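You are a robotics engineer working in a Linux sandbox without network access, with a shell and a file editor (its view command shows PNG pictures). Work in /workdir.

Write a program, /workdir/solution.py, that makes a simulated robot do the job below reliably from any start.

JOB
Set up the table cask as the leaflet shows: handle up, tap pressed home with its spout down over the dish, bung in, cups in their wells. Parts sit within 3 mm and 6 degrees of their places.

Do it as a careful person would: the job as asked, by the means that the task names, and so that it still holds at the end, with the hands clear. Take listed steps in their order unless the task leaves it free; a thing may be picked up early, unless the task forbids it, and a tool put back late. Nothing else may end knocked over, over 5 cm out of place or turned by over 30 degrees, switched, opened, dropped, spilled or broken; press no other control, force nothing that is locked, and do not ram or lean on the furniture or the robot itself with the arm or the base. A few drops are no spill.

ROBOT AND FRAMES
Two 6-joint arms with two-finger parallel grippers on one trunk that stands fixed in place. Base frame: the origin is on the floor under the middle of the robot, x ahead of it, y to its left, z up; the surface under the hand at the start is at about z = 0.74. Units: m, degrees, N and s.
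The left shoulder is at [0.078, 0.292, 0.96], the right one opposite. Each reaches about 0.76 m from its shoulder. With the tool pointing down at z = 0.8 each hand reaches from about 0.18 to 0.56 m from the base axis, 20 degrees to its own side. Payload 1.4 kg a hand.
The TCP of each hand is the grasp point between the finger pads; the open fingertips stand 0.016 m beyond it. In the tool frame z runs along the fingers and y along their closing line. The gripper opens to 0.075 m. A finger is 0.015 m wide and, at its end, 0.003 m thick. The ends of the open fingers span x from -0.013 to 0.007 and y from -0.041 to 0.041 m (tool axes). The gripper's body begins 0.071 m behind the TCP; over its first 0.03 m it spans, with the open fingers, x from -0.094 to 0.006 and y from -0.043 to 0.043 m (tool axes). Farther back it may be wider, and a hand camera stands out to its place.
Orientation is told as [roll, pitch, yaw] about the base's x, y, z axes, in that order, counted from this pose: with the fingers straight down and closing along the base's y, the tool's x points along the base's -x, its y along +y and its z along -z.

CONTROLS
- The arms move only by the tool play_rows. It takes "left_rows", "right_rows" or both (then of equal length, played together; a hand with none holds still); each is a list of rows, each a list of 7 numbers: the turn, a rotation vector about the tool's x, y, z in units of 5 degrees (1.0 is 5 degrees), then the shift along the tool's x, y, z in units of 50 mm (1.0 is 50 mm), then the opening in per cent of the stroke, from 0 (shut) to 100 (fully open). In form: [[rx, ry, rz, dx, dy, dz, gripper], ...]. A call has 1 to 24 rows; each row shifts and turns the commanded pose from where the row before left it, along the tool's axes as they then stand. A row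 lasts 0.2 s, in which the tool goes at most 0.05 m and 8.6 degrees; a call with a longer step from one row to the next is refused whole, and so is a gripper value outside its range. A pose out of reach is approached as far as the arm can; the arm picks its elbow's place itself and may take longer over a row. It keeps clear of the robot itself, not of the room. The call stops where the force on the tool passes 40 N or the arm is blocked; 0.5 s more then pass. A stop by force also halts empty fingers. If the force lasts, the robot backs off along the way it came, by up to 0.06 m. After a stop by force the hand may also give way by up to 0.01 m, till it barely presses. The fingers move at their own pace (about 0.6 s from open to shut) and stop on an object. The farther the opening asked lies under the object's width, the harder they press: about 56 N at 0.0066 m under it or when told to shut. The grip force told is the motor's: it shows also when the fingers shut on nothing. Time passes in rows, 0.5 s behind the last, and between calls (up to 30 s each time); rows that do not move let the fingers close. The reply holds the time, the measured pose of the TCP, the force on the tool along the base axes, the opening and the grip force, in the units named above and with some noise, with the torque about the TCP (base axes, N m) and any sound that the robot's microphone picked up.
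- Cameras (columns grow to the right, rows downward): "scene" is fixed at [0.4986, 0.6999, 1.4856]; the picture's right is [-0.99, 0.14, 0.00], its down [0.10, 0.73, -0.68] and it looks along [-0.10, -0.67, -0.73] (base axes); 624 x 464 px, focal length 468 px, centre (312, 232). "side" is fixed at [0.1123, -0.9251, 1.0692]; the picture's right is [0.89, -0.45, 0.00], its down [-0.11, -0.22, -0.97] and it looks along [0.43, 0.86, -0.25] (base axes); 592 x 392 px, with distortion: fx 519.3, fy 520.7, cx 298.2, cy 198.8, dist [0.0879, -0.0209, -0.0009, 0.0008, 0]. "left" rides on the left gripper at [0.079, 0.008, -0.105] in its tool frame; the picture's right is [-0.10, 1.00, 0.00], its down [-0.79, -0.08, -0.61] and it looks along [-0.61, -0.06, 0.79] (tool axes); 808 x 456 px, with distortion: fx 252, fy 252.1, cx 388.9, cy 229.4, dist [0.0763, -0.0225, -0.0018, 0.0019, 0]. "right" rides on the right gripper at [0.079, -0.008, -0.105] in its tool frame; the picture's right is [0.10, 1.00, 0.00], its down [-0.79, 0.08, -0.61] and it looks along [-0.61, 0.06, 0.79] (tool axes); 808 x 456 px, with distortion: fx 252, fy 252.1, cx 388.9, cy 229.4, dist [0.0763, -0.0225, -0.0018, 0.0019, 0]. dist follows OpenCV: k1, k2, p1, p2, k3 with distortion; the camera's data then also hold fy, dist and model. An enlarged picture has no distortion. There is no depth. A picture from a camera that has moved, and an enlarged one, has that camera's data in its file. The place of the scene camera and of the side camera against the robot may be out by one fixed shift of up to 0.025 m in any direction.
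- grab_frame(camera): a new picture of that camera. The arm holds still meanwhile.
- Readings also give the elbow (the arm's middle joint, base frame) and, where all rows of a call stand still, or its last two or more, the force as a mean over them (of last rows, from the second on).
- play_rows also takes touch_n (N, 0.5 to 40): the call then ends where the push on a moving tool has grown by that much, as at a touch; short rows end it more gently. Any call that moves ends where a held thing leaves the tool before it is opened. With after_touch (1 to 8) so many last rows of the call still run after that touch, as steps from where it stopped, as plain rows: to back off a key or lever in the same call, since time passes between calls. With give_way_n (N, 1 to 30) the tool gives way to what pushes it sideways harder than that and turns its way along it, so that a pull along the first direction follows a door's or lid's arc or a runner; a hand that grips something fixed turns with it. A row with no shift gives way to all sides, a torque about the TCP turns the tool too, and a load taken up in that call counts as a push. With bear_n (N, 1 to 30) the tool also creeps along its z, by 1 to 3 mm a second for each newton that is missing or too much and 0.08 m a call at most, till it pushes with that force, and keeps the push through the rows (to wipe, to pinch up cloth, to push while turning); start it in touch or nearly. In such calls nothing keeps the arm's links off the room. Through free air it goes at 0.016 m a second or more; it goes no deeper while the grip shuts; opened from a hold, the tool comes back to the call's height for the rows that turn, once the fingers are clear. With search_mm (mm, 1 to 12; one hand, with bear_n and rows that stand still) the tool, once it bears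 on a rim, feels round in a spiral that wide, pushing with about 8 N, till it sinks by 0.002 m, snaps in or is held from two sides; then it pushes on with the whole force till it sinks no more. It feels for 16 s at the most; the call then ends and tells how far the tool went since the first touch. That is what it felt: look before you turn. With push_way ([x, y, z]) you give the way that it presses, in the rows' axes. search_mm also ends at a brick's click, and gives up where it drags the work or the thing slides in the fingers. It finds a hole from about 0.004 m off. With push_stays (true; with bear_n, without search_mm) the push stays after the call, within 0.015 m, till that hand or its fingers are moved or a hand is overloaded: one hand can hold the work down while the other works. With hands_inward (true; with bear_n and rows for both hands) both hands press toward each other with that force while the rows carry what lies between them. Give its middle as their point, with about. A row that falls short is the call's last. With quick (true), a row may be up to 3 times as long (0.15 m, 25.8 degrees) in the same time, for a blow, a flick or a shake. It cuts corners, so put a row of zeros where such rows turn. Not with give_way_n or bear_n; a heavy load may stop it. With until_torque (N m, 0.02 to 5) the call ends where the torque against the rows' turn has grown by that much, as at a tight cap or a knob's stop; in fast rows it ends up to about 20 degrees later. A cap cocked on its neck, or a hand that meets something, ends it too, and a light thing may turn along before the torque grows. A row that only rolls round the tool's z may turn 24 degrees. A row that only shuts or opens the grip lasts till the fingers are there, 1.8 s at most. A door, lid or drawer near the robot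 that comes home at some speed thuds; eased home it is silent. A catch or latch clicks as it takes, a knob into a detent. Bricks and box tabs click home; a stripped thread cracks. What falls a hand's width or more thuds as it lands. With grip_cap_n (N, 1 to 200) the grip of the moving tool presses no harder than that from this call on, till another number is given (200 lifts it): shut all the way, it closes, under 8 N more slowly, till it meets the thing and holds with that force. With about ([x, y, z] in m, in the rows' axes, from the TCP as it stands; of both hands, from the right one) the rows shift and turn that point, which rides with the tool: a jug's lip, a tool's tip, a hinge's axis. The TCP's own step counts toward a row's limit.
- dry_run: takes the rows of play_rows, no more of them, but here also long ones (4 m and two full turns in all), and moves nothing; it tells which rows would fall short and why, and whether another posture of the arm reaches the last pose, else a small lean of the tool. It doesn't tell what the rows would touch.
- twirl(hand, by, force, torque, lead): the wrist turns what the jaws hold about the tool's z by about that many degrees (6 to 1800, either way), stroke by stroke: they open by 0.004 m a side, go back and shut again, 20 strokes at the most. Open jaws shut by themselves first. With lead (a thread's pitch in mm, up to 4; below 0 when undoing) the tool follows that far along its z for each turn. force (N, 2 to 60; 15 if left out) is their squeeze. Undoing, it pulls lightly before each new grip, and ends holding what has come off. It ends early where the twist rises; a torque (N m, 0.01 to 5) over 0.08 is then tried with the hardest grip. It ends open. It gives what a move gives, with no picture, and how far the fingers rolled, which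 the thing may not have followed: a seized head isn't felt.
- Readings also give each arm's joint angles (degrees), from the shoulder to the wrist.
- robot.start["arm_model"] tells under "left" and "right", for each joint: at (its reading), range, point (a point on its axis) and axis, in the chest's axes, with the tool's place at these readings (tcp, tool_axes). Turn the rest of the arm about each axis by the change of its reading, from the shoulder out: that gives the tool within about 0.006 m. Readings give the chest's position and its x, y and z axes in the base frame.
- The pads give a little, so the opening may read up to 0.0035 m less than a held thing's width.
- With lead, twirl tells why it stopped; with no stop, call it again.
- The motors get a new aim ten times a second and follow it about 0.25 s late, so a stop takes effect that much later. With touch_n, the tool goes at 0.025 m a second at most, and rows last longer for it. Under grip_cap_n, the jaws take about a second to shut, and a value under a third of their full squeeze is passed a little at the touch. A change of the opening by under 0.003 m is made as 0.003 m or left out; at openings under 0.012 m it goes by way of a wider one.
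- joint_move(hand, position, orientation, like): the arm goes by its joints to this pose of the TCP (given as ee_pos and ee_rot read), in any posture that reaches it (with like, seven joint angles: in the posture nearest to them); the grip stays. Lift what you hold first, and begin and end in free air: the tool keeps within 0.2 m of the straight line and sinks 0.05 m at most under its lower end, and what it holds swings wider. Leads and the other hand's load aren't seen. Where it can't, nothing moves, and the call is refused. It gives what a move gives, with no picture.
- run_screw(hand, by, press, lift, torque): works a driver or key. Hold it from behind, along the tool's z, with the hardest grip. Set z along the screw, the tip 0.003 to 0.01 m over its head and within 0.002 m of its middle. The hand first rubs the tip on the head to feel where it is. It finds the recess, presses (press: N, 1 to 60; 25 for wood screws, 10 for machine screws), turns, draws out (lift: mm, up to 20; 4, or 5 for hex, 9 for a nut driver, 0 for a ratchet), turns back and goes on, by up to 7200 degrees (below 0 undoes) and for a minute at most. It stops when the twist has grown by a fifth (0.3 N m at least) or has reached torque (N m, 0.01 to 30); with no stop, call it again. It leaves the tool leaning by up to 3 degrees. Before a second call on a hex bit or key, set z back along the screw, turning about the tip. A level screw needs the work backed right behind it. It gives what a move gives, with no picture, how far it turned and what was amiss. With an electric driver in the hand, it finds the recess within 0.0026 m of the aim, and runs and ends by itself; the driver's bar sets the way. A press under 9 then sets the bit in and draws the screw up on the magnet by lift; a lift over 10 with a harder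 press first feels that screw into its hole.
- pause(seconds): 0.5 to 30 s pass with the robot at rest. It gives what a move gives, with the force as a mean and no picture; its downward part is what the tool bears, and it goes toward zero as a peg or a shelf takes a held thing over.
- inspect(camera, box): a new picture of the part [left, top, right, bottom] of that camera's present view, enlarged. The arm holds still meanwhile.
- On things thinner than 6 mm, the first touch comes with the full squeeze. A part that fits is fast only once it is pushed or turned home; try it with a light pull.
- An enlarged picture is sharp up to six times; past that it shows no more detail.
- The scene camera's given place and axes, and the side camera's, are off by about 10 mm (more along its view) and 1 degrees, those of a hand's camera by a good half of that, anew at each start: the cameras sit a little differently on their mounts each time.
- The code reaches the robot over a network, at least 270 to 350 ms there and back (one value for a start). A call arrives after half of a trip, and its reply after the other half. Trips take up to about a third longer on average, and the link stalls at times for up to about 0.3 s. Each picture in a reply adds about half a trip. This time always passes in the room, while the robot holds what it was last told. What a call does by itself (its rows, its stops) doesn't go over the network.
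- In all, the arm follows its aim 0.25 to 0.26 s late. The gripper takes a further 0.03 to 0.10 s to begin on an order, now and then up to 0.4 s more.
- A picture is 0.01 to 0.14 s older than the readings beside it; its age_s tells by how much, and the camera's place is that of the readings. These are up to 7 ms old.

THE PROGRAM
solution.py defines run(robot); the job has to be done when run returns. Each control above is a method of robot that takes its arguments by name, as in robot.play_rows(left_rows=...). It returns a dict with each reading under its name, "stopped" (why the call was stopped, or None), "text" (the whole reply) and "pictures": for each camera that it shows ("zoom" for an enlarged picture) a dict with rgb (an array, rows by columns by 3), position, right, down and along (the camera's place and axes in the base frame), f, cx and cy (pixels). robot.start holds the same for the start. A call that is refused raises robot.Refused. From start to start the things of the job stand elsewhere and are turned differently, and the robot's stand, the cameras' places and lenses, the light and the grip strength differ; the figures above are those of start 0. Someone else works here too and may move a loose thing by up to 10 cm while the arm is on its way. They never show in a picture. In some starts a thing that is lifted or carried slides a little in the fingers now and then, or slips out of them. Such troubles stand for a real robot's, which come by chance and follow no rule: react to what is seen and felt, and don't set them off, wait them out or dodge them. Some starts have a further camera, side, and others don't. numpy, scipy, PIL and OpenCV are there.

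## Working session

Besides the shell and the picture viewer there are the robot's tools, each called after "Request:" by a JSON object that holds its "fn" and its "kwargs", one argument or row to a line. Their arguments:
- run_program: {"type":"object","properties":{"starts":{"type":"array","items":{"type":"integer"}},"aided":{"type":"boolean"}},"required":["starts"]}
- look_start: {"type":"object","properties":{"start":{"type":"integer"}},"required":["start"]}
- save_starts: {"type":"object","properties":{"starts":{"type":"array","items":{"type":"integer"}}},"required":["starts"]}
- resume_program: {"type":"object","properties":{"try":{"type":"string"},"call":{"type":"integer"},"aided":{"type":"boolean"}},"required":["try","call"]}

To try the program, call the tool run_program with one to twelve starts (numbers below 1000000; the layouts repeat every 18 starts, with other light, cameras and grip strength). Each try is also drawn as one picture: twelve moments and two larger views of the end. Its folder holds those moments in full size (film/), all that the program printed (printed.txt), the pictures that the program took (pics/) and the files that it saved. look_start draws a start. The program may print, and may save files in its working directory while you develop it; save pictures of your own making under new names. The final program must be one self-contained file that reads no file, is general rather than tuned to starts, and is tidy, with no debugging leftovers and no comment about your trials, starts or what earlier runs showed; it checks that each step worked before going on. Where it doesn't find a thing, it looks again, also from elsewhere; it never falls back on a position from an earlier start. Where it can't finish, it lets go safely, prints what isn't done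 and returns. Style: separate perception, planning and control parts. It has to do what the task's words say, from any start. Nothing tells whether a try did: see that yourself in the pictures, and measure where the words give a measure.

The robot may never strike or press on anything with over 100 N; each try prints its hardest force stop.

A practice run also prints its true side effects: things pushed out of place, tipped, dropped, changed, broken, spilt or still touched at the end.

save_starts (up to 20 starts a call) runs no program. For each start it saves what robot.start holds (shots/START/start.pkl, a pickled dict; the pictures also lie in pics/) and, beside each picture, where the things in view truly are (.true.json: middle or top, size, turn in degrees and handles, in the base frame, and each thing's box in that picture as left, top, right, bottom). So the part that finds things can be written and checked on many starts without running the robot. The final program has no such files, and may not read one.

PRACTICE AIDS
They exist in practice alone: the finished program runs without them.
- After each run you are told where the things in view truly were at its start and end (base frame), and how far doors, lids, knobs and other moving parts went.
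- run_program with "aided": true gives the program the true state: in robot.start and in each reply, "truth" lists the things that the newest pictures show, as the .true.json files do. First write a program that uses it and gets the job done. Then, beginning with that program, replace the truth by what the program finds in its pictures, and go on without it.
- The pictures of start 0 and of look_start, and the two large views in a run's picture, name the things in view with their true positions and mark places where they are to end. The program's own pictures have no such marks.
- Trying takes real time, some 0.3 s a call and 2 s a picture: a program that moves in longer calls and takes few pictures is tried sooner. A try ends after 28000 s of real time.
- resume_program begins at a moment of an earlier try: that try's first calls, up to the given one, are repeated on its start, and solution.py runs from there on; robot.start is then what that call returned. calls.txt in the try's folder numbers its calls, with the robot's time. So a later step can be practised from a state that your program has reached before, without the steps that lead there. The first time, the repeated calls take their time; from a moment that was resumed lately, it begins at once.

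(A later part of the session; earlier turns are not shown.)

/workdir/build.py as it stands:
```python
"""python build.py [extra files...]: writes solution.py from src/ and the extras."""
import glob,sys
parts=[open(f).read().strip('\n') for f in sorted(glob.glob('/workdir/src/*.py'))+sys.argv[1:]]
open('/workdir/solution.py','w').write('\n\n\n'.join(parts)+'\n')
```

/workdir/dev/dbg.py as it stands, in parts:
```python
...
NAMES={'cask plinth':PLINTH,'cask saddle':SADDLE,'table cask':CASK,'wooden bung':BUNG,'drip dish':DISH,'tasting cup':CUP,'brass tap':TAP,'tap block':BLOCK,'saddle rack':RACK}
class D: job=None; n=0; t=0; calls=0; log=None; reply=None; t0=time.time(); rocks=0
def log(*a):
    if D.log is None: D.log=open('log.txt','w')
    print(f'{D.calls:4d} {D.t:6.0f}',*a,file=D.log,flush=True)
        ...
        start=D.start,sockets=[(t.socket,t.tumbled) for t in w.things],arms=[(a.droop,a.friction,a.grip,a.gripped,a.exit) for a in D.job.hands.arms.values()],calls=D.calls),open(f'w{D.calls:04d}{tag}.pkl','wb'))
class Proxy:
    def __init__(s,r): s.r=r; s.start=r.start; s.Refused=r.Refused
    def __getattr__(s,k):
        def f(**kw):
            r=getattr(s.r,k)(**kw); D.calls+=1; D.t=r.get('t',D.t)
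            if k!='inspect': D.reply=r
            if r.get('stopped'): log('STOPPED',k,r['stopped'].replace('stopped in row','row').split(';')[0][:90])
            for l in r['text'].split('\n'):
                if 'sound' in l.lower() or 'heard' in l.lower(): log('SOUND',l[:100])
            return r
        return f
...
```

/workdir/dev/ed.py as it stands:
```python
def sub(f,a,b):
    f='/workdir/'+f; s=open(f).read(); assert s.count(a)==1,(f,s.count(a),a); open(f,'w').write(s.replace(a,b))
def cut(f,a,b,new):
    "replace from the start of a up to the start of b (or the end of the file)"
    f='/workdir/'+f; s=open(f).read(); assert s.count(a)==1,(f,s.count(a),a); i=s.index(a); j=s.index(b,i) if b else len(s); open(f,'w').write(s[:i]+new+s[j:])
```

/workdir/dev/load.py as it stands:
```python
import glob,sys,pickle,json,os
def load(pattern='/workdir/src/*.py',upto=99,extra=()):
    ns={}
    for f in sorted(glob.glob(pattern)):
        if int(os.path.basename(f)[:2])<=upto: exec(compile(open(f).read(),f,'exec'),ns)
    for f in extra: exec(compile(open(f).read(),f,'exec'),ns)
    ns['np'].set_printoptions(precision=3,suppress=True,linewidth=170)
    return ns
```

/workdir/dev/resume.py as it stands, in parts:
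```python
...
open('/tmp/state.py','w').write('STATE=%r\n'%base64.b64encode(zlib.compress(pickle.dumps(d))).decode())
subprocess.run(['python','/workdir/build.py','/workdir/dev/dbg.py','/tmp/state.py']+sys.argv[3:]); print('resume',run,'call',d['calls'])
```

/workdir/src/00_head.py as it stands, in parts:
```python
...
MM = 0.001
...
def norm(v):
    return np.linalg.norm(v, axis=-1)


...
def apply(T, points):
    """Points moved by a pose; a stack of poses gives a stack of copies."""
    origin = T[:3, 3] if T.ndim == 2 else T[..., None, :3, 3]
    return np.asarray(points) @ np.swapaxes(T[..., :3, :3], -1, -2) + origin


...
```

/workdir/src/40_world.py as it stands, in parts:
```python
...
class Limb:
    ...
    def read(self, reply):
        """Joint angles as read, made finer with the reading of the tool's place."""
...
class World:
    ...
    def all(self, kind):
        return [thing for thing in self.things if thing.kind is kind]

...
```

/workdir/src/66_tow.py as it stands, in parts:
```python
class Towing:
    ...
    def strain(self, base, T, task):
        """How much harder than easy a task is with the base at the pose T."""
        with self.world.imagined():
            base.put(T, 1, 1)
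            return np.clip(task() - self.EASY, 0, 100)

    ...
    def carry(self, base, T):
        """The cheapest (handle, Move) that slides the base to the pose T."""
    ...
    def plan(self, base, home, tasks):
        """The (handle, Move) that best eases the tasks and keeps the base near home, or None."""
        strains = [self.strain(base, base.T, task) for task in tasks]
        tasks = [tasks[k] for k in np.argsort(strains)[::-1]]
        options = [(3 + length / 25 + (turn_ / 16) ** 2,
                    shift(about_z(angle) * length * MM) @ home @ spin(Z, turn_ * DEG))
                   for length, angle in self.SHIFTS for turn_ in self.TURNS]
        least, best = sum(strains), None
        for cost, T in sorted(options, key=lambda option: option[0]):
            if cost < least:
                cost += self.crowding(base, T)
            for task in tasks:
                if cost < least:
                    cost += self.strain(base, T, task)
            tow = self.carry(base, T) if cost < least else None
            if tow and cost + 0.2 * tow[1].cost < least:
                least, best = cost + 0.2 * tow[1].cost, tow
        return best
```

```bash
cd /workdir && export OMP_NUM_THREADS=1 && kill -- -$(cat /tmp/bash_jobs.1000/69f4257960be/pid); python - <<'E'
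exec(open('/workdir/dev/ed.py').read())
sub('src/66_tow.py','''            for task in tasks:
                if cost < least:
                    cost += self.strain(base, T, task)
            tow = self.carry(base, T) if cost < least else None
            if tow and cost + 0.2 * tow[1].cost < least:
                least, best = cost + 0.2 * tow[1].cost, tow
''','''            if cost < least:
                cost += self.strain(base, T, tasks[0])
            tow = self.carry(base, T) if cost < least else None
            cost += 0.2 * tow[1].cost if tow else np.inf
            for task in tasks[1:]:
                if cost < least:
                    cost += self.strain(base, T, task)
            if cost < least:
                least, best = cost, tow
''')
E
timeout 500 python dev/plantest.py tow 7 > /tmp/a.txt 2>&1 & timeout 500 python dev/plantest.py tow 14 > /tmp/b.txt 2>&1; wait; cat /tmp/a.txt /tmp/b.txt; cat src/45_eyes.py
```

```text
== 7 | plinth [0 0 0 0 0 0 11 0 0 0] tow [-19.  -0.] -18 l c5 w14 crowd 0 -> [0 0 0 0 0 0 0 0 0 0] 224s | saddle [5 100] tow [ -0. -19.] -23 l c8 w13 crowd 0 -> [0 3] 49s
== 14 | plinth [0 0 1 0 0 0 100 2 0 0] tow [-38.   0.] 12 l c6 w14 crowd 0 -> [0 0 1 0 0 0 3 2 0 0] 180s | saddle [0 100] tow [-0. -0.] -12 l c5 w12 crowd 0 -> [0 0] 14s


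# ======================================================================================
# Perception: measuring things that are about where they are thought to be
# ======================================================================================

GOOD_MATCH, SURE_MATCH = 0.6, 0.82
UPSETS = [(0.03, 0.03, 0), (2, 2, 0), (8, 12, 0), (2, 2, 0.25)]
GREAT_UPSETS = [(8, 12, 0), (14, 12, 0), (8, 25, 0.2), (15, 30, 0.2), (15, 30, 0)]
LANDMARKS = (PLINTH, CASK, SADDLE)
ANCHORS = (PLINTH, LEAFLET, CASK, RACK, BLOCK)
CUBE = np.array(list(itertools.product((-1, 1), repeat=3)))


class Eyes:
    def __init__(self, robot, world):
        self.robot, self.world, self.filter = robot, world, world.filter
        self.rng = np.random.default_rng(0)

    def zoom(self, camera, points=None):
        """A picture of these points of the room, or of all that the camera sees."""
        box_ = [0, 0, *map(int, camera.size)]
        if points is not None:
            box_ = camera.box_around(apply(inverse(camera.T), points))
        return Picture(self.robot.inspect(camera=camera.name, box=box_)['pictures']['zoom'])

    def find_mount(self, limb):
        """Learns how the hand's camera sits from the edges of its own empty fingers."""
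        camera = self.world.hand_cameras[limb]
        fingers = finger_mesh(limb.opening, FINGER[3:])
        reach = apply(limb.T, fingers.ends.reshape(-1, 3))
        picture = self.zoom(camera, np.concatenate([reach + corner * 12 * MM for corner in CUBE]))
        guess = camera.mount.guess().inverse()
        fit = fit_mesh(fingers, picture, guess.T, self.filter.cov_of(guess), None, self.rng)
        if fit and fit.match > GOOD_MATCH:
            self.filter.learn(guess, fit.T, fit.weight / 4, fit.pull / 4)
            return True
        return False

    def anchors(self):
        return [thing for thing in self.world.known() if thing.kind in ANCHORS and not thing.limb]

    def oriented(self, camera):
        """Whether it is well known where the things are as seen from this camera."""
        anchors = self.anchors()
        if not anchors:
            return True
        guess = camera.guess().inverse() @ anchors[0].guess()
        R = guess.T[:3, :3]
        return np.trace((R @ self.filter.cov_of(guess)[:3, :3] @ R.T)[:2, :2]) < (7 * MM) ** 2

    def orient(self, camera, picture):
        """Finds a camera's place from all the large things at once. Tells whether it could."""
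        anchors = self.anchors()
        if anchors and not self.oriented(camera):
            first = anchors[0]
            meshes = [thing.kind.mesh.moved(inverse(first.T) @ thing.T) for thing in anchors]
            guess = camera.guess().inverse() @ first.guess()
            fits = [fit_mesh(sum(meshes[1:], meshes[0]), picture, guess.T, self.filter.cov_of(guess) * widen,
                             self.world.screens(camera)(*anchors), self.rng) for widen in (1, 1, 2.5)]
            fit = max(filter(None, fits), key=lambda fit: fit.merit, default=None)
            if fit is None or fit.match < GOOD_MATCH or fit.outline.length < 500:
                return False
            self.filter.learn(guess, fit.T, np.linalg.inv(spread(3, 0.6)))
        for thing in anchors:
            if thing.kind in LANDMARKS:
                self.track(thing, [(camera, picture)], UPSETS[:1])
        return self.oriented(camera)

    def outline(self, thing, camera, picture, screen):
        """The thing's outline in a picture, or None where too little of it is in sight."""
        T = inverse(camera.T) @ thing.T
        points = apply(T, thing.kind.points)
        if not np.any(picture.holds(picture.project(points)) & (points[:, 2] > 0)):
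            return None
        outline = Outline(thing.kind.mesh, T, picture, screen)
        enough = outline.length > 90 and outline.share > (0.3 if thing.kind.radius < 0.04 else 0.08)
        return outline if enough else None

    def measure(self, thing, shots):
        """Learns from a thing in some pictures. Gives how well it then matches them, or None."""
        for camera, picture in shots:
            screen = self.world.screens(camera)(thing)
            if self.outline(thing, camera, picture, screen):
                guess = camera.guess().inverse() @ thing.guess()
                fit = fit_mesh(thing.kind.mesh, picture, guess.T, self.filter.cov_of(guess), screen, self.rng)
                if fit and fit.match > GOOD_MATCH:
                    self.filter.learn(guess, fit.T, fit.weight, fit.pull)
        found = np.array(list(self.matches(thing, shots).values()))
        return float(np.average(found[:, 0], weights=np.minimum(found[:, 1], 600))) if len(found) else None

    def matches(self, thing, shots):
        """For each camera that shows a thing, the share of its outline that is on edges, and its length."""
        found = {}
        for camera, picture in shots:
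            outline = self.outline(thing, camera, picture, self.world.screens(camera)(thing))
            if outline:
                found[camera] = edge_match(picture, outline), outline.length
        return found

    def track(self, thing, shots, upsets):
        """Measures a thing that may have been upset. Gives how well it matches: 0 if lost, None if unseen.

        Each upset is its shift and turn, and how far the arms' joints are off (millimetres, degrees).
        """
        before = kept = self.filter.save()
        best = 0
        for *upset, wander in upsets:
            if wander and best:
                break
            self.filter.restore(before)
            thing.loosen(*upset)
            for limb in self.world.limbs:
                self.filter.loosen(limb.wander, np.eye(6) * (wander * DEG) ** 2)
            match = self.measure(thing, shots)
            if match is None:
                break
            if match > max(best + 0.04, GOOD_MATCH):
                best, kept = match, self.filter.save()
            if best > SURE_MATCH:
                break
        self.filter.restore(kept)
        return best if best or match is not None else None

    def in_sight(self, camera, thing, view=None):
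        """The share of a thing that a camera sees, or would see from the pose view."""
        points = apply(inverse(camera.T if view is None else view) @ thing.T, thing.kind.points)
        return np.mean(camera.holds(points) & ~self.world.screens(camera, view)(thing).hides(points))

    def shots(self, thing, spot=None, cameras=None, rim=14 * MM):
        """A close picture of a thing, and of the point spot, from each camera that sees the thing."""
        shots = []
        for camera in self.world.cameras if cameras is None else cameras:
            if self.oriented(camera) and self.in_sight(camera, thing) > 0.15:
                guess = camera.guess().inverse() @ thing.guess()
                room = rim + 2.5 * np.sqrt(np.trace(self.filter.cov_of(guess)[:3, :3]))
                points = apply(thing.T, thing.kind.points)
                if spot is not None:
                    points = np.r_[points, spot + CUBE * 12 * MM]
                shots.append((camera, self.zoom(camera, np.concatenate([points + c * room for c in unit(CUBE)]))))
        return shots

    def look(self, thing, **options):
        """Measures a thing and the large ones about it. Gives those that don't match their places."""
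        shots = self.shots(thing, **options)
        others = [other for other in self.world.known() if other.kind in LANDMARKS and not other.goes_with(thing)]
        strayed = [other for other in others if self.track(other, shots, UPSETS[:2]) == 0]
        return [thing] * (self.track(thing, shots, UPSETS) == 0) + strayed

    def try_places(self, thing, places, cov, rim):
        """Measures a thing from each of these places on its base. Of good matches, keeps the one that explains most."""
        shots = self.shots(thing, rim=rim)
        before = self.filter.save()
        best = 0, before
        for place in places:
            self.filter.restore(before)
            thing.place.value = place
            self.filter.loosen(thing.place, cov)
            if (self.measure(thing, shots) or 0) > GOOD_MATCH:
                evidence = sum((2 * match - 1) * length for match, length in self.matches(thing, shots).values())
                best = max(best, (evidence, self.filter.save()), key=lambda tried: tried[0])
        self.filter.restore(best[1])
        return best[1] is not before

    def find_handle(self, cask):
        """Tries the cask in every turn about its axis, and end for end, since its body matches in all of them."""
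        turns = spin(Z, np.arange(0, 360, 18) * DEG)
        turns = np.r_[turns, at(0, 0, 140) @ spin(Y, np.pi) @ turns]
        turns = turns[apply(cask.T @ turns, CASK.points)[..., 2].min(1) > TABLE_Z - 6 * MM]
        self.try_places(cask, cask.place.value @ turns, spread((2, 2, 0.5), (0, 0, 6)), 45 * MM)

    def find_in_hand(self, thing):
        """Looks for a held thing that has slid in the jaws, or has swung about their closing line."""
        if self.track(thing, self.shots(thing, rim=40 * MM), GREAT_UPSETS):
            return True
        swings = shift(PAD) @ spin(Y, np.arange(-90, 91, 12) * DEG) @ shift(-PAD)
        return self.try_places(thing, swings @ thing.place.value, spread(4, 5), 30 * MM + thing.kind.radius / 2)
```

```bash
cd /workdir && export OMP_NUM_THREADS=1 && python - <<'E'
exec(open('/workdir/dev/ed.py').read())
sub('dev/dbg.py',"""            if k!='inspect': D.reply=r
""","""            if k!='inspect': D.reply=r
            elif r.get('truth') and D.job.seats:
                try: check_truth(r['truth'])
                except Exception as e: log('truth?',e)
""")
sub('dev/dbg.py',"class Proxy:","""LAST={}
def check_truth(truth):
    for t in truth:
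        if t['name'] in NAMES and 'centre' in t:
            c=np.array(t['centre']); best=None
            for x in D.job.world.all(NAMES[t['name']]):
                p=apply(x.T,x.kind.points)
                for m in (x.middle,(p.min(0)+p.max(0))/2):
                    if best is None or norm(c-m)<norm(best[1]): best=x,c-m
            x,d=best
            if x.known and norm(d-LAST.get(x,np.zeros(3)))>12*MM: LAST[x]=d; log('      TRUTH',t['name'],c,'off',(d/MM).round())
class Proxy:""")
E
python - <<'E'
import json
d=json.load(open('/workdir/shots/0/pics/000_scene.true.json'))
print(str(d)[:700])
E
python build.py dev/dbg.py && python -c "import solution"
```

```text
{'time_s': 0.0, 'things': [{'name': 'cask plinth', 'centre': [0.5, -0.04, 0.752], 'size': [0.26, 0.22, 0.024], 'yaw': -90.0, 'tilt': 0, 'foot_top_z': [0.74, 0.764], 'box': [201, 171, 313, 273]}, {'name': 'cask saddle', 'centre': [0.578, 0.169, 0.789], 'size': [0.108, 0.012, 0.084], 'yaw': -83.0, 'tilt': 0, 'foot_top_z': [0.747, 0.831], 'box': [206, 252, 226, 322]}, {'name': 'cask saddle', 'centre': [0.637, 0.176, 0.789], 'size': [0.108, 0.012, 0.084], 'yaw': -83.0, 'tilt': 0, 'foot_top_z': [0.747, 0.831], 'box': [173, 258, 192, 330]}, {'name': 'table cask', 'centre': [0.612, -0.276, 0.816], 'size': [0.104, 0.142, 0.152], 'yaw': -94.0, 'tilt': 0, 'foot_top_z': [0.74, 0.892], 'box': [165, 100,
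```

Request:
{"fn": "run_program", "kwargs": {
  "starts": [25,26,28,29,30,32,33,38,24,27,31,34],
  "aided": true
}}

```text
start 25: the program ran to its end; ended at 2337 s after 1046 calls; force stops 0; side effects: none; picture: runs/029_start25/film.png
truly, at the start (base frame, m): cask plinth middle [0.477, 0.088, 0.752], turned -177.0 degrees; cask saddle middle [0.578, 0.303, 0.789], turned -92.0 degrees; cask saddle middle [0.638, 0.301, 0.789], turned -92.0 degrees; table cask middle [0.624, -0.105, 0.816], turned -90.0 degrees; wooden bung middle [0.488, 0.452, 0.754], turned 164.0 degrees; drip dish middle [0.384, 0.403, 0.751], turned -9.0 degrees; tasting cup middle [0.507, -0.195, 0.763], turned -7.0 degrees; tasting cup middle [0.419, -0.106, 0.763], turned 161.0 degrees; tasting cup middle [0.658, -0.218, 0.763], turned -63.0 degrees; tasting cup middle [0.688, 0.006, 0.763], turned 33.0 degrees; brass tap middle [0.329, 0.277, 0.749], turned 167.0 degrees; tap block middle [0.5, 0.33, 0.75], turned -90.0 degrees; saddle rack middle [0.608, 0.302, 0.748], turned -92.0 degrees
truly, at the end (base frame, m): cask plinth middle [0.46, 0.091, 0.752], turned 170.0 degrees; cask saddle middle [0.446, 0.015, 0.796], turned 170.0 degrees; cask saddle middle [0.461, 0.098, 0.796], turned 169.0 degrees; table cask middle [0.455, 0.063, 0.883], turned 170.0 degrees; wooden bung middle [0.447, 0.019, 0.93], turned 73.0 degrees; drip dish middle [0.474, 0.164, 0.764], turned 48.0 degrees; tasting cup middle [0.354, 0.06, 0.776], turned 6.0 degrees; tasting cup middle [0.563, 0.114, 0.776], turned 104.0 degrees; tasting cup middle [0.37, 0.148, 0.776], turned -23.0 degrees; tasting cup middle [0.547, 0.024, 0.776], turned 92.0 degrees; brass tap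 middle [0.47, 0.152, 0.843], turned 170.0 degrees
86 survey missing [] off: 
123 towed plinth [ 18.7  -0.7 -12. ] got [ 17.1  -2.9 -12.8]
151 towed saddle rack [ 17.7   1.  -23. ] got [ 15.3   4.3 -22.6]
710 tap True at 25 N drift 2
The cask is set up.
1046 errors sad 0.5/0.1 sad 0.4/0.6 dis 0.6/0.1 cas 0.7/0.2 tap 0.1/2.8 bun 0.3/0.1 cup 0.4/0.1 cup 0.3/0.1 cup 0.5/0.1 cup 0.6/0.1 troubles 3 t 2337 real 4273

start 26: the program ran to its end; ended at 1806 s after 785 calls; force stops 0; side effects: none; picture: runs/029_start26/film.png
truly, at the start (base frame, m): cask plinth middle [0.479, -0.049, 0.752], turned -88.0 degrees; cask saddle middle [0.532, 0.185, 0.789], turned -89.0 degrees; cask saddle middle [0.592, 0.186, 0.789], turned -89.0 degrees; table cask middle [0.596, -0.266, 0.816], turned -100.0 degrees; wooden bung middle [0.385, 0.118, 0.754], turned -160.0 degrees; drip dish middle [0.376, 0.321, 0.751], turned -23.0 degrees; tasting cup middle [0.398, -0.375, 0.763], turned 139.0 degrees; tasting cup middle [0.658, -0.394, 0.763], turned 53.0 degrees; tasting cup middle [0.483, -0.379, 0.763], turned -13.0 degrees; tasting cup middle [0.478, -0.229, 0.763], turned 176.0 degrees; brass tap middle [0.662, 0.023, 0.749], turned -90.0 degrees; tap block middle [0.45, 0.18, 0.75], turned -90.0 degrees; saddle rack middle [0.562, 0.186, 0.748], turned -89.0 degrees
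truly, at the end (base frame, m): cask plinth middle [0.479, -0.049, 0.752], turned -88.0 degrees; cask saddle middle [0.557, -0.046, 0.796], turned -88.0 degrees; cask saddle middle [0.472, -0.049, 0.796], turned -88.0 degrees; table cask middle [0.508, -0.048, 0.883], turned -88.0 degrees; wooden bung middle [0.553, -0.046, 0.93], turned -175.0 degrees; drip dish middle [0.406, -0.051, 0.764], turned -77.0 degrees; tasting cup middle [0.442, -0.148, 0.776], turned -167.0 degrees; tasting cup middle [0.436, 0.048, 0.776], turned 72.0 degrees; tasting cup middle [0.526, 0.051, 0.776], turned -21.0 degrees; tasting cup middle [0.532, -0.146, 0.776], turned -136.0 degrees; brass tap middle [0.417, -0.05, 0.843], turned -88.0 degrees
truly, parts that move: second red game bead slides from 0 (shut) to 228 (open) mm: 0 at the start, 0 to 0 on the way, 0 at the end
54 survey missing [] off: 
90 towed saddle rack [ 0.  -0.9 18. ] got [ 2.   3.3 17.8]
463 tap True at 25 N drift 1
The cask is set up.
785 errors sad 0.7/0.2 sad 0.7/0.1 dis 0.4/0.1 cas 0.3/0.0 tap 0.2/0.8 bun 0.2/0.2 cup 0.3/0.1 cup 0.2/0.3 cup 0.3/0.1 cup 0.3/0.1 troubles 4 t 1806 real 3192

start 28: the program ran to its end; ended at 1767 s after 754 calls; force stops 0; side effects: none; picture: runs/029_start28/film.png
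truly, at the start (base frame, m): cask plinth middle [0.528, 0.112, 0.752], turned -175.0 degrees; cask saddle middle [0.535, 0.316, 0.789], turned -83.0 degrees; cask saddle middle [0.594, 0.323, 0.789], turned -83.0 degrees; table cask middle [0.535, -0.13, 0.816], turned -83.0 degrees; wooden bung middle [0.656, 0.334, 0.754], turned -107.0 degrees; drip dish middle [0.338, 0.429, 0.751], turned -129.0 degrees; tasting cup middle [0.366, -0.213, 0.763], turned -81.0 degrees; tasting cup middle [0.331, -0.112, 0.763], turned 93.0 degrees; tasting cup middle [0.327, 0.158, 0.763], turned 165.0 degrees; tasting cup middle [0.513, -0.297, 0.763], turned 107.0 degrees; brass tap middle [0.497, 0.472, 0.749], turned -124.0 degrees; tap block middle [0.45, 0.33, 0.75], turned -90.0 degrees; saddle rack middle [0.564, 0.319, 0.748], turned -83.0 degrees
truly, at the end (base frame, m): cask plinth middle [0.492, 0.11, 0.752], turned 166.0 degrees; cask saddle middle [0.473, 0.035, 0.796], turned -14.0 degrees; cask saddle middle [0.495, 0.117, 0.796], turned -14.0 degrees; table cask middle [0.485, 0.082, 0.883], turned 165.0 degrees; wooden bung middle [0.474, 0.04, 0.93], turned 171.0 degrees; drip dish middle [0.511, 0.182, 0.764], turned -90.0 degrees; tasting cup middle [0.385, 0.085, 0.776], turned -12.0 degrees; tasting cup middle [0.597, 0.126, 0.776], turned -7.0 degrees; tasting cup middle [0.575, 0.038, 0.776], turned 170.0 degrees; tasting cup middle [0.407, 0.173, 0.776], turned 138.0 degrees; brass tap middle [0.509, 0.169, 0.843], turned 165.0 degrees
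truly, parts that move: sixth cream game bead slides from 0 (shut) to 228 (open) mm: 0 at the start, 0 to 0 on the way, 0 at the end; sixth red game bead slides from 0 (shut) to 228 (open) mm: 0 at the start, 0 to 0 on the way, 0 at the end
59 survey missing [] off: 
98 towed plinth [ 37.9  -3.2 -17.9] got [ 35.8  -0.8 -19.1]
124 towed saddle rack [-0.  -0.1 18. ] got [ 1.1 -2.4 17.5]
405 tap True at 28 N drift 10
The cask is set up.
754 errors sad 0.7/0.6 sad 0.6/0.1 dis 0.4/0.4 cas 0.3/0.7 tap 0.1/1.2 bun 0.1/0.3 cup 0.3/0.2 cup 0.4/0.2 cup 0.4/0.1 cup 0.2/0.2 troubles 1 t 1767 real 3700

start 29: the program ran to its end; ended at 1675 s after 733 calls; force stops 0; side effects: none; picture: runs/029_start29/film.png
truly, at the start (base frame, m): cask plinth middle [0.451, 0.183, 0.752], turned -180.0 degrees; cask saddle middle [0.534, 0.401, 0.789], turned -85.0 degrees; cask saddle middle [0.593, 0.406, 0.789], turned -85.0 degrees; table cask middle [0.577, -0.051, 0.816], turned -94.0 degrees; wooden bung middle [0.354, 0.506, 0.754], turned -81.0 degrees; drip dish middle [0.571, 0.549, 0.751], turned -71.0 degrees; tasting cup middle [0.54, -0.195, 0.763], turned 50.0 degrees; tasting cup middle [0.437, -0.083, 0.763], turned 89.0 degrees; tasting cup middle [0.42, -0.182, 0.763], turned 22.0 degrees; tasting cup middle [0.318, -0.098, 0.763], turned 92.0 degrees; brass tap middle [0.313, 0.437, 0.749], turned 139.0 degrees; tap block middle [0.45, 0.38, 0.75], turned -90.0 degrees; saddle rack middle [0.564, 0.404, 0.748], turned -85.0 degrees
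truly, at the end (base frame, m): cask plinth middle [0.455, 0.185, 0.752], turned 170.0 degrees; cask saddle middle [0.456, 0.192, 0.796], turned 170.0 degrees; cask saddle middle [0.441, 0.108, 0.796], turned 170.0 degrees; table cask middle [0.45, 0.156, 0.883], turned 170.0 degrees; wooden bung middle [0.442, 0.113, 0.93], turned -42.0 degrees; drip dish middle [0.469, 0.257, 0.764], turned -108.0 degrees; tasting cup middle [0.35, 0.152, 0.776], turned 62.0 degrees; tasting cup middle [0.559, 0.207, 0.776], turned 48.0 degrees; tasting cup middle [0.365, 0.241, 0.776], turned 86.0 degrees; tasting cup middle [0.542, 0.118, 0.776], turned 93.0 degrees; brass tap middle [0.466, 0.245, 0.843], turned 170.0 degrees
71 survey missing [] off: 
103 towed plinth [ -2.2  -0.2 -12.2] got [ -3.   -0.5 -10.2]
130 towed saddle rack [ -1.1   2.8 -23.1] got [ -0.6   6.4 -22.7]
428 tap True at 22 N drift 1
The cask is set up.
733 errors sad 0.4/0.4 sad 0.8/0.4 dis 0.6/0.2 cas 0.4/0.2 tap 0.1/0.5 bun 0.2/0.2 cup 0.4/0.8 cup 0.4/0.5 cup 0.5/0.2 cup 0.5/0.1 troubles 2 t 1675 real 3413

start 30: the program ran to its end; ended at 1287 s after 497 calls; force stops 0; side effects: none; picture: runs/029_start30/film.png
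truly, at the start (base frame, m): cask plinth middle [0.517, 0.091, 0.752], turned -97.0 degrees; cask saddle middle [0.551, 0.355, 0.789], turned -112.0 degrees; cask saddle middle [0.607, 0.333, 0.789], turned -112.0 degrees; table cask middle [0.459, -0.173, 0.816], turned 6.0 degrees; wooden bung middle [0.284, 0.245, 0.754], turned 22.0 degrees; drip dish middle [0.615, 0.504, 0.751], turned -64.0 degrees; tasting cup middle [0.345, -0.115, 0.763], turned -47.0 degrees; tasting cup middle [0.357, -0.241, 0.763], turned -95.0 degrees; tasting cup middle [0.628, -0.283, 0.763], turned 40.0 degrees; tasting cup middle [0.508, -0.32, 0.763], turned -77.0 degrees; brass tap middle [0.452, 0.467, 0.749], turned -112.0 degrees; tap block middle [0.45, 0.33, 0.75], turned -90.0 degrees; saddle rack middle [0.579, 0.344, 0.748], turned -112.0 degrees
truly, at the end (base frame, m): cask plinth middle [0.517, 0.091, 0.752], turned -97.0 degrees; cask saddle middle [0.511, 0.25, 0.765], turned -116.0 degrees; cask saddle middle [0.606, 0.333, 0.789], turned -112.0 degrees; table cask middle [0.459, -0.173, 0.816], turned 6.0 degrees; wooden bung middle [0.284, 0.245, 0.754], turned 22.0 degrees; drip dish middle [0.446, 0.1, 0.764], turned -114.0 degrees; tasting cup middle [0.579, 0.183, 0.776], turned -3.0 degrees; tasting cup middle [0.332, 0.176, 0.759], turned -68.0 degrees; tasting cup middle [0.554, -0.013, 0.776], turned 25.0 degrees; tasting cup middle [0.508, -0.32, 0.763], turned -77.0 degrees; brass tap middle [0.452, 0.467, 0.749], turned -112.0 degrees
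truly, parts that move: sixth red game bead slides from 0 (shut) to 228 (open) mm: 0 at the start, 0 to 0 on the way, 0 at the end; sixth cream game bead slides from 0 (shut) to 228 (open) mm: 0 at the start, 0 to 0 on the way, 0 at the end; fifth red game bead slides from 0 (shut) to 228 (open) mm: 0 at the start, 0 to 0 on the way, 0 at the end; fifth cream game bead slides from 0 (shut) to 228 (open) mm: 0 at the start, 0 to 0 on the way, 0 at the end; fourth red game bead slides from 0 (shut) to 228 (open) mm: 0 at the start, 0 to 0 on the way, 0 at the end
59 survey missing [] off: 
Not in place: saddle, saddle, cask, tap, bung, cup, cup
497 errors sad 102.0/14.5 sad 66.5/100.8 dis 0.4/0.1 cas 283.6/127.8 tap 279.1/96.7 bun 390.4/90.1 cup 0.3/0.4 cup 0.3/0.2 cup 36.1/0.4 cup 35.8/0.2 troubles 20 t 1286 real 5767

start 32: the program ran to its end; ended at 1721 s after 790 calls; force stops 0; side effects: none; picture: runs/029_start32/film.png
truly, at the start (base frame, m): cask plinth middle [0.541, 0.08, 0.752], turned -1.0 degrees; cask saddle middle [0.529, 0.318, 0.789], turned -96.0 degrees; cask saddle middle [0.589, 0.312, 0.789], turned -96.0 degrees; table cask middle [0.598, -0.143, 0.816], turned 92.0 degrees; wooden bung middle [0.341, -0.05, 0.754], turned -31.0 degrees; drip dish middle [0.327, 0.216, 0.751], turned -77.0 degrees; tasting cup middle [0.511, -0.274, 0.763], turned -146.0 degrees; tasting cup middle [0.605, -0.376, 0.763], turned 151.0 degrees; tasting cup middle [0.287, -0.251, 0.763], turned 136.0 degrees; tasting cup middle [0.354, -0.109, 0.763], turned 88.0 degrees; brass tap middle [0.288, 0.1, 0.749], turned 176.0 degrees; tap block middle [0.45, 0.28, 0.75], turned -90.0 degrees; saddle rack middle [0.559, 0.315, 0.748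], turned -96.0 degrees
truly, at the end (base frame, m): cask plinth middle [0.503, 0.075, 0.752], turned 12.0 degrees; cask saddle middle [0.486, 0.151, 0.796], turned -168.0 degrees; cask saddle middle [0.504, 0.068, 0.796], turned -168.0 degrees; table cask middle [0.496, 0.104, 0.883], turned 12.0 degrees; wooden bung middle [0.487, 0.147, 0.93], turned 1.0 degrees; drip dish middle [0.518, 0.005, 0.764], turned 62.0 degrees; tasting cup middle [0.606, 0.055, 0.776], turned -102.0 degrees; tasting cup middle [0.415, 0.015, 0.776], turned -143.0 degrees; tasting cup middle [0.396, 0.103, 0.776], turned -178.0 degrees; tasting cup middle [0.587, 0.145, 0.776], turned 60.0 degrees; brass tap middle [0.515, 0.016, 0.843], turned 12.0 degrees
truly, parts that move: fifth cream game bead slides from 0 (shut) to 228 (open) mm: 0 at the start, 0 to 0 on the way, 0 at the end
82 survey missing [] off: 
118 towed plinth [-37.9  -0.8  12.1] got [-38.6  -5.5  12.9]
144 towed saddle rack [  0.1  -0.1 -12. ] got [  0.3  -2.2 -11.6]
508 tap True at 22 N drift 1
The cask is set up.
790 errors sad 0.8/0.2 sad 0.5/0.3 dis 0.5/0.3 cas 0.9/0.3 tap 0.4/0.9 bun 0.3/0.3 cup 0.2/0.2 cup 0.4/0.2 cup 0.5/0.1 cup 0.5/0.1 troubles 2 t 1720 real 3598

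start 33: the program ran to its end; ended at 1475 s after 673 calls; force stops 0; side effects: none; picture: runs/029_start33/film.png
truly, at the start (base frame, m): cask plinth middle [0.424, -0.024, 0.752], turned 179.0 degrees; cask saddle middle [0.527, 0.167, 0.789], turned -88.0 degrees; cask saddle middle [0.587, 0.169, 0.789], turned -88.0 degrees; table cask middle [0.594, -0.286, 0.816], turned -137.0 degrees; wooden bung middle [0.523, 0.392, 0.754], turned 88.0 degrees; drip dish middle [0.496, 0.325, 0.751], turned 76.0 degrees; tasting cup middle [0.439, -0.217, 0.763], turned -120.0 degrees; tasting cup middle [0.622, 0.01, 0.763], turned -162.0 degrees; tasting cup middle [0.439, -0.411, 0.763], turned 11.0 degrees; tasting cup middle [0.579, -0.428, 0.763], turned 151.0 degrees; brass tap middle [0.368, 0.19, 0.749], turned 44.0 degrees; tap block middle [0.45, 0.18, 0.75], turned -90.0 degrees
truly, at the end (base frame, m): cask plinth middle [0.425, -0.024, 0.752], turned 179.0 degrees; cask saddle middle [0.425, -0.016, 0.796], turned -1.0 degrees; cask saddle middle [0.424, -0.101, 0.796], turned -1.0 degrees; table cask middle [0.425, -0.052, 0.883], turned 179.0 degrees; wooden bung middle [0.424, -0.096, 0.93], turned 6.0 degrees; drip dish middle [0.425, 0.048, 0.764], turned 40.0 degrees; tasting cup middle [0.523, -0.075, 0.776], turned -107.0 degrees; tasting cup middle [0.522, 0.016, 0.776], turned 161.0 degrees; tasting cup middle [0.326, 0.017, 0.776], turned 9.0 degrees; tasting cup middle [0.326, -0.073, 0.776], turned -159.0 degrees; brass tap middle [0.426, 0.038, 0.843], turned 179.0 degrees
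47 survey missing [] off: 
79 towed saddle rack [ 0.1  0.3 12. ] got [ 1.3  3.7 11.6]
406 tap True at 19 N drift 1
The cask is set up.
673 errors sad 0.6/0.1 sad 0.9/0.2 dis 0.4/0.4 cas 0.7/0.2 tap 0.2/0.4 bun 0.2/0.4 cup 0.4/0.2 cup 0.5/0.2 cup 0.4/0.1 cup 0.4/0.4 troubles 1 t 1475 real 2748

start 38: the program ran to its end; ended at 1836 s after 793 calls; force stops 0; side effects: none; picture: runs/029_start38/film.png
truly, at the start (base frame, m): cask plinth middle [0.475, -0.004, 0.752], turned -89.0 degrees; cask saddle middle [0.613, 0.218, 0.789], turned -91.0 degrees; cask saddle middle [0.672, 0.216, 0.789], turned -91.0 degrees; table cask middle [0.576, -0.275, 0.816], turned 95.0 degrees; wooden bung middle [0.53, 0.199, 0.754], turned -88.0 degrees; drip dish middle [0.591, 0.381, 0.751], turned -110.0 degrees; tasting cup middle [0.31, -0.344, 0.763], turned 157.0 degrees; tasting cup middle [0.569, -0.394, 0.763], turned -133.0 degrees; tasting cup middle [0.396, -0.329, 0.763], turned -109.0 degrees; tasting cup middle [0.414, -0.24, 0.763], turned -106.0 degrees; brass tap middle [0.483, 0.415, 0.749], turned 22.0 degrees; tap block middle [0.45, 0.23, 0.75], turned -90.0 degrees
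truly, at the end (base frame, m): cask plinth middle [0.476, -0.003, 0.752], turned -90.0 degrees; cask saddle middle [0.553, -0.003, 0.796], turned -90.0 degrees; cask saddle middle [0.468, -0.004, 0.796], turned -90.0 degrees; table cask middle [0.504, -0.003, 0.883], turned -89.0 degrees; wooden bung middle [0.549, -0.003, 0.93], turned -95.0 degrees; drip dish middle [0.402, -0.004, 0.764], turned -148.0 degrees; tasting cup middle [0.436, -0.102, 0.776], turned -73.0 degrees; tasting cup middle [0.434, 0.094, 0.776], turned -131.0 degrees; tasting cup middle [0.524, 0.095, 0.776], turned -79.0 degrees; tasting cup middle [0.526, -0.102, 0.776], turned -12.0 degrees; brass tap middle [0.413, -0.004, 0.843], turned -89.0 degrees
50 survey missing [] off: 
86 towed saddle rack [  0.6 -37.8  23. ] got [ -0.7 -35.6  24.3]
481 tap True at 40 N drift 13
The cask is set up.
793 errors sad 0.7/0.0 sad 0.6/0.4 dis 0.5/0.6 cas 0.4/0.3 tap 0.1/0.8 bun 0.2/0.1 cup 0.4/0.2 cup 0.3/0.5 cup 0.4/0.4 cup 0.4/0.0 troubles 6 t 1836 real 3523

start 24: the program ran to its end; ended at 3215 s after 1321 calls; force stops 0; side effects: none; picture: runs/029_start24/film.png
truly, at the start (base frame, m): cask plinth middle [0.57, 0.164, 0.752], turned -93.0 degrees; cask saddle middle [0.595, 0.38, 0.789], turned -90.0 degrees; cask saddle middle [0.655, 0.38, 0.789], turned -90.0 degrees; table cask middle [0.635, -0.127, 0.816], turned 85.0 degrees; wooden bung middle [0.39, 0.339, 0.754], turned -132.0 degrees; drip dish middle [0.478, 0.545, 0.751], turned -121.0 degrees; tasting cup middle [0.355, 0.169, 0.763], turned -112.0 degrees; tasting cup middle [0.558, -0.278, 0.763], turned -3.0 degrees; tasting cup middle [0.477, -0.135, 0.763], turned -16.0 degrees; tasting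 cup middle [0.298, -0.14, 0.763], turned -113.0 degrees; brass tap middle [0.417, 0.438, 0.749], turned 170.0 degrees; tap block middle [0.5, 0.38, 0.75], turned -90.0 degrees; saddle rack middle [0.625, 0.38, 0.748], turned -90.0 degrees
truly, at the end (base frame, m): cask plinth middle [0.547, 0.132, 0.752], turned -71.0 degrees; cask saddle middle [0.619, 0.158, 0.796], turned 109.0 degrees; cask saddle middle [0.54, 0.13, 0.796], turned 110.0 degrees; table cask middle [0.574, 0.142, 0.883], turned -71.0 degrees; wooden bung middle [0.615, 0.157, 0.93], turned -81.0 degrees; drip dish middle [0.477, 0.109, 0.764], turned -174.0 degrees; tasting cup middle [0.561, 0.241, 0.776], turned -77.0 degrees; tasting cup middle [0.54, 0.026, 0.776], turned 25.0 degrees; tasting cup middle [0.626, 0.055, 0.776], turned 50.0 degrees; tasting cup middle [0.476, 0.212, 0.776], turned -69.0 degrees; brass tap middle [0.488, 0.113, 0.843], turned -71.0 degrees
truly, parts that move: sixth red game bead slides from 0 (shut) to 228 (open) mm: 0 at the start, 0 to 0 on the way, 0 at the end; sixth cream game bead slides from 0 (shut) to 228 (open) mm: 0 at the start, 0 to 0 on the way, 0 at the end; fifth red game bead slides from 0 (shut) to 228 (open) mm: 0 at the start, 0 to 0 on the way, 0 at the end; fifth cream game bead slides from 0 (shut) to 228 (open) mm: 0 at the start, 0 to 0 on the way, 0 at the end
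55 survey missing [] off: 
92 towed plinth [ 29.4 -26.5  22.9] got [ 32.4 -22.8  22.6]
123 towed saddle rack [  1.3  -0.6 -23.2] got [  2.1   4.6 -22.8]
575 tap False at 12 N drift 4
723 tap False at 12 N drift 3
1012 tap True at 37 N drift 3
The cask is set up.
1321 errors sad 0.4/0.6 sad 0.2/0.5 dis 0.6/0.2 cas 0.7/0.2 tap 0.2/0.7 bun 0.2/0.2 cup 0.4/0.1 cup 0.9/1.2 cup 0.5/0.2 cup 0.2/0.2 troubles 5 t 3215 real 5753

start 27: the program ran to its end; ended at 2165 s after 954 calls; force stops 0; side effects: none; picture: runs/029_start27/film.png
truly, at the start (base frame, m): cask plinth middle [0.5, 0.06, 0.752], turned -90.0 degrees; cask saddle middle [0.547, 0.296, 0.789], turned -91.0 degrees; cask saddle middle [0.607, 0.296, 0.789], turned -91.0 degrees; table cask middle [0.599, -0.197, 0.816], turned -107.0 degrees; wooden bung middle [0.307, 0.221, 0.754], turned -87.0 degrees; drip dish middle [0.517, 0.45, 0.751], turned 42.0 degrees; tasting cup middle [0.576, -0.32, 0.763], turned -95.0 degrees; tasting cup middle [0.363, -0.176, 0.763], turned 69.0 degrees; tasting cup middle [0.47, -0.232, 0.763], turned -17.0 degrees; tasting cup middle [0.652, -0.046, 0.763], turned 74.0 degrees; brass tap middle [0.315, 0.094, 0.749], turned -45.0 degrees; tap block middle [0.45, 0.28, 0.75], turned -90.0 degrees; saddle rack middle [0.577, 0.296, 0.748], turned -91.0 degrees
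truly, at the end (base frame, m): cask plinth middle [0.5, 0.06, 0.752], turned -90.0 degrees; cask saddle middle [0.577, 0.06, 0.796], turned -90.0 degrees; cask saddle middle [0.493, 0.06, 0.796], turned -90.0 degrees; table cask middle [0.529, 0.06, 0.883], turned -90.0 degrees; wooden bung middle [0.573, 0.06, 0.93], turned -17.0 degrees; drip dish middle [0.427, 0.061, 0.764], turned 6.0 degrees; tasting cup middle [0.459, 0.158, 0.776], turned -96.0 degrees; tasting cup middle [0.55, 0.158, 0.776], turned 81.0 degrees; tasting cup middle [0.459, -0.038, 0.776], turned 11.0 degrees; tasting cup middle [0.55, -0.039, 0.776], turned 110.0 degrees; brass tap middle [0.438, 0.06, 0.843], turned -90.0 degrees
truly, parts that move: sixth cream game bead slides from 0 (shut) to 228 (open) mm: 0 at the start, 0 to 0 on the way, 0 at the end; sixth red game bead slides from 0 (shut) to 228 (open) mm: 0 at the start, 0 to 0 on the way, 0 at the end; fifth cream game bead slides from 0 (shut) to 228 (open) mm: 0 at the start, 0 to 0 on the way, 0 at the end; fifth red game bead slides from 0 (shut) to 228 (open) mm: 0 at the start, 0 to 0 on the way, 0 at the end
69 survey missing [] off: 
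106 towed saddle rack [ 13.1 -13.9  18. ] got [ 11.8 -16.9  20.1]
524 tap True at 31 N drift 8
The cask is set up.
954 errors sad 0.3/0.3 sad 0.3/0.2 dis 0.7/0.1 cas 0.4/0.1 tap 0.2/0.9 bun 0.1/0.5 cup 0.6/1.6 cup 0.4/0.2 cup 0.5/0.1 cup 0.5/0.6 troubles 3 t 2165 real 3877

start 31: the program ran to its end; ended at 1622 s after 761 calls; force stops 0; side effects: none; picture: runs/029_start31/film.png
truly, at the start (base frame, m): cask plinth middle [0.503, 0.014, 0.752], turned -94.0 degrees; cask saddle middle [0.545, 0.23, 0.789], turned -90.0 degrees; cask saddle middle [0.605, 0.23, 0.789], turned -90.0 degrees; table cask middle [0.486, -0.217, 0.816], turned 95.0 degrees; wooden bung middle [0.301, 0.183, 0.754], turned -6.0 degrees; drip dish middle [0.532, 0.389, 0.751], turned -158.0 degrees; tasting cup middle [0.358, -0.349, 0.763], turned -92.0 degrees; tasting cup middle [0.452, -0.359, 0.763], turned 91.0 degrees; tasting cup middle [0.517, -0.383, 0.763], turned 2.0 degrees; tasting cup middle [0.312, -0.133, 0.763], turned -166.0 degrees; brass tap middle [0.302, -0.005, 0.749], turned -85.0 degrees; tap block middle [0.45, 0.23, 0.75], turned -90.0 degrees; saddle rack middle [0.575, 0.23, 0.748], turned -90.0 degrees
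truly, at the end (base frame, m): cask plinth middle [0.503, 0.014, 0.752], turned -94.0 degrees; cask saddle middle [0.58, 0.009, 0.796], turned -94.0 degrees; cask saddle middle [0.496, 0.015, 0.796], turned -94.0 degrees; table cask middle [0.248, 0.027, 0.816], turned -146.0 degrees; wooden bung middle [0.301, 0.183, 0.754], turned -6.0 degrees; drip dish middle [0.429, 0.019, 0.764], turned 163.0 degrees; tasting cup middle [0.457, -0.082, 0.776], turned -50.0 degrees; tasting cup middle [0.469, 0.114, 0.776], turned 168.0 degrees; tasting cup middle [0.517, -0.383, 0.763], turned 2.0 degrees; tasting cup middle [0.546, -0.087, 0.776], turned 134.0 degrees; brass tap middle [0.302, -0.005, 0.749], turned -85.0 degrees
53 survey missing [] off: 
86 towed saddle rack [ 0.2 -0.2 18. ] got [-0.8  1.1 18. ]
Not in place: cask, tap, bung, cup
761 errors sad 0.3/0.3 sad 0.4/0.0 dis 0.4/0.3 cas 292.3/101.3 tap 74.7/150.0 bun 79.3/90.2 cup 36.2/0.5 cup 0.4/0.2 cup 0.2/0.5 cup 0.5/0.1 troubles 29 t 1622 real 2674

start 34: the program ran to its end; ended at 1998 s after 855 calls; force stops 0; side effects: none; picture: runs/029_start34/film.png
truly, at the start (base frame, m): cask plinth middle [0.451, 0.114, 0.752], turned -94.0 degrees; cask saddle middle [0.58, 0.358, 0.789], turned -97.0 degrees; cask saddle middle [0.64, 0.35, 0.789], turned -97.0 degrees; table cask middle [0.614, -0.116, 0.816], turned -106.0 degrees; wooden bung middle [0.399, 0.423, 0.754], turned 104.0 degrees; drip dish middle [0.577, 0.495, 0.751], turned -78.0 degrees; tasting cup middle [0.567, -0.302, 0.763], turned -164.0 degrees; tasting cup middle [0.316, -0.094, 0.763], turned 142.0 degrees; tasting cup middle [0.415, -0.077, 0.763], turned -15.0 degrees; tasting cup middle [0.441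, -0.254, 0.763], turned -29.0 degrees; brass tap middle [0.443, 0.535, 0.749], turned 98.0 degrees; tap block middle [0.45, 0.33, 0.75], turned -90.0 degrees
truly, at the end (base frame, m): cask plinth middle [0.451, 0.114, 0.752], turned -94.0 degrees; cask saddle middle [0.529, 0.108, 0.796], turned 85.0 degrees; cask saddle middle [0.444, 0.115, 0.796], turned 86.0 degrees; table cask middle [0.48, 0.112, 0.883], turned -94.0 degrees; wooden bung middle [0.523, 0.109, 0.93], turned 75.0 degrees; drip dish middle [0.379, 0.12, 0.764], turned -132.0 degrees; tasting cup middle [0.404, 0.019, 0.776], turned -117.0 degrees; tasting cup middle [0.493, 0.012, 0.776], turned 104.0 degrees; tasting cup middle [0.509, 0.207, 0.776], turned -43.0 degrees; tasting cup middle [0.418, 0.215, 0.776], turned -21.0 degrees; brass tap middle [0.389, 0.119, 0.843], turned -94.0 degrees
truly, parts that move: sixth cream game bead slides from 0 (shut) to 228 (open) mm: 0 at the start, 0 to 0 on the way, 0 at the end; sixth red game bead slides from 0 (shut) to 228 (open) mm: 0 at the start, 0 to 0 on the way, 0 at the end
64 survey missing [] off: 
98 towed saddle rack [  0.3   0.5 -18. ] got [  1.6  -0.7 -17.6]
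417 tap True at 25 N drift 4
The cask is set up.
855 errors sad 0.5/0.4 sad 0.4/0.1 dis 0.8/0.1 cas 0.8/0.2 tap 0.5/0.1 bun 0.1/0.3 cup 0.3/0.0 cup 0.2/0.3 cup 0.7/0.2 cup 0.4/0.0 troubles 2 t 1997 real 3612
```

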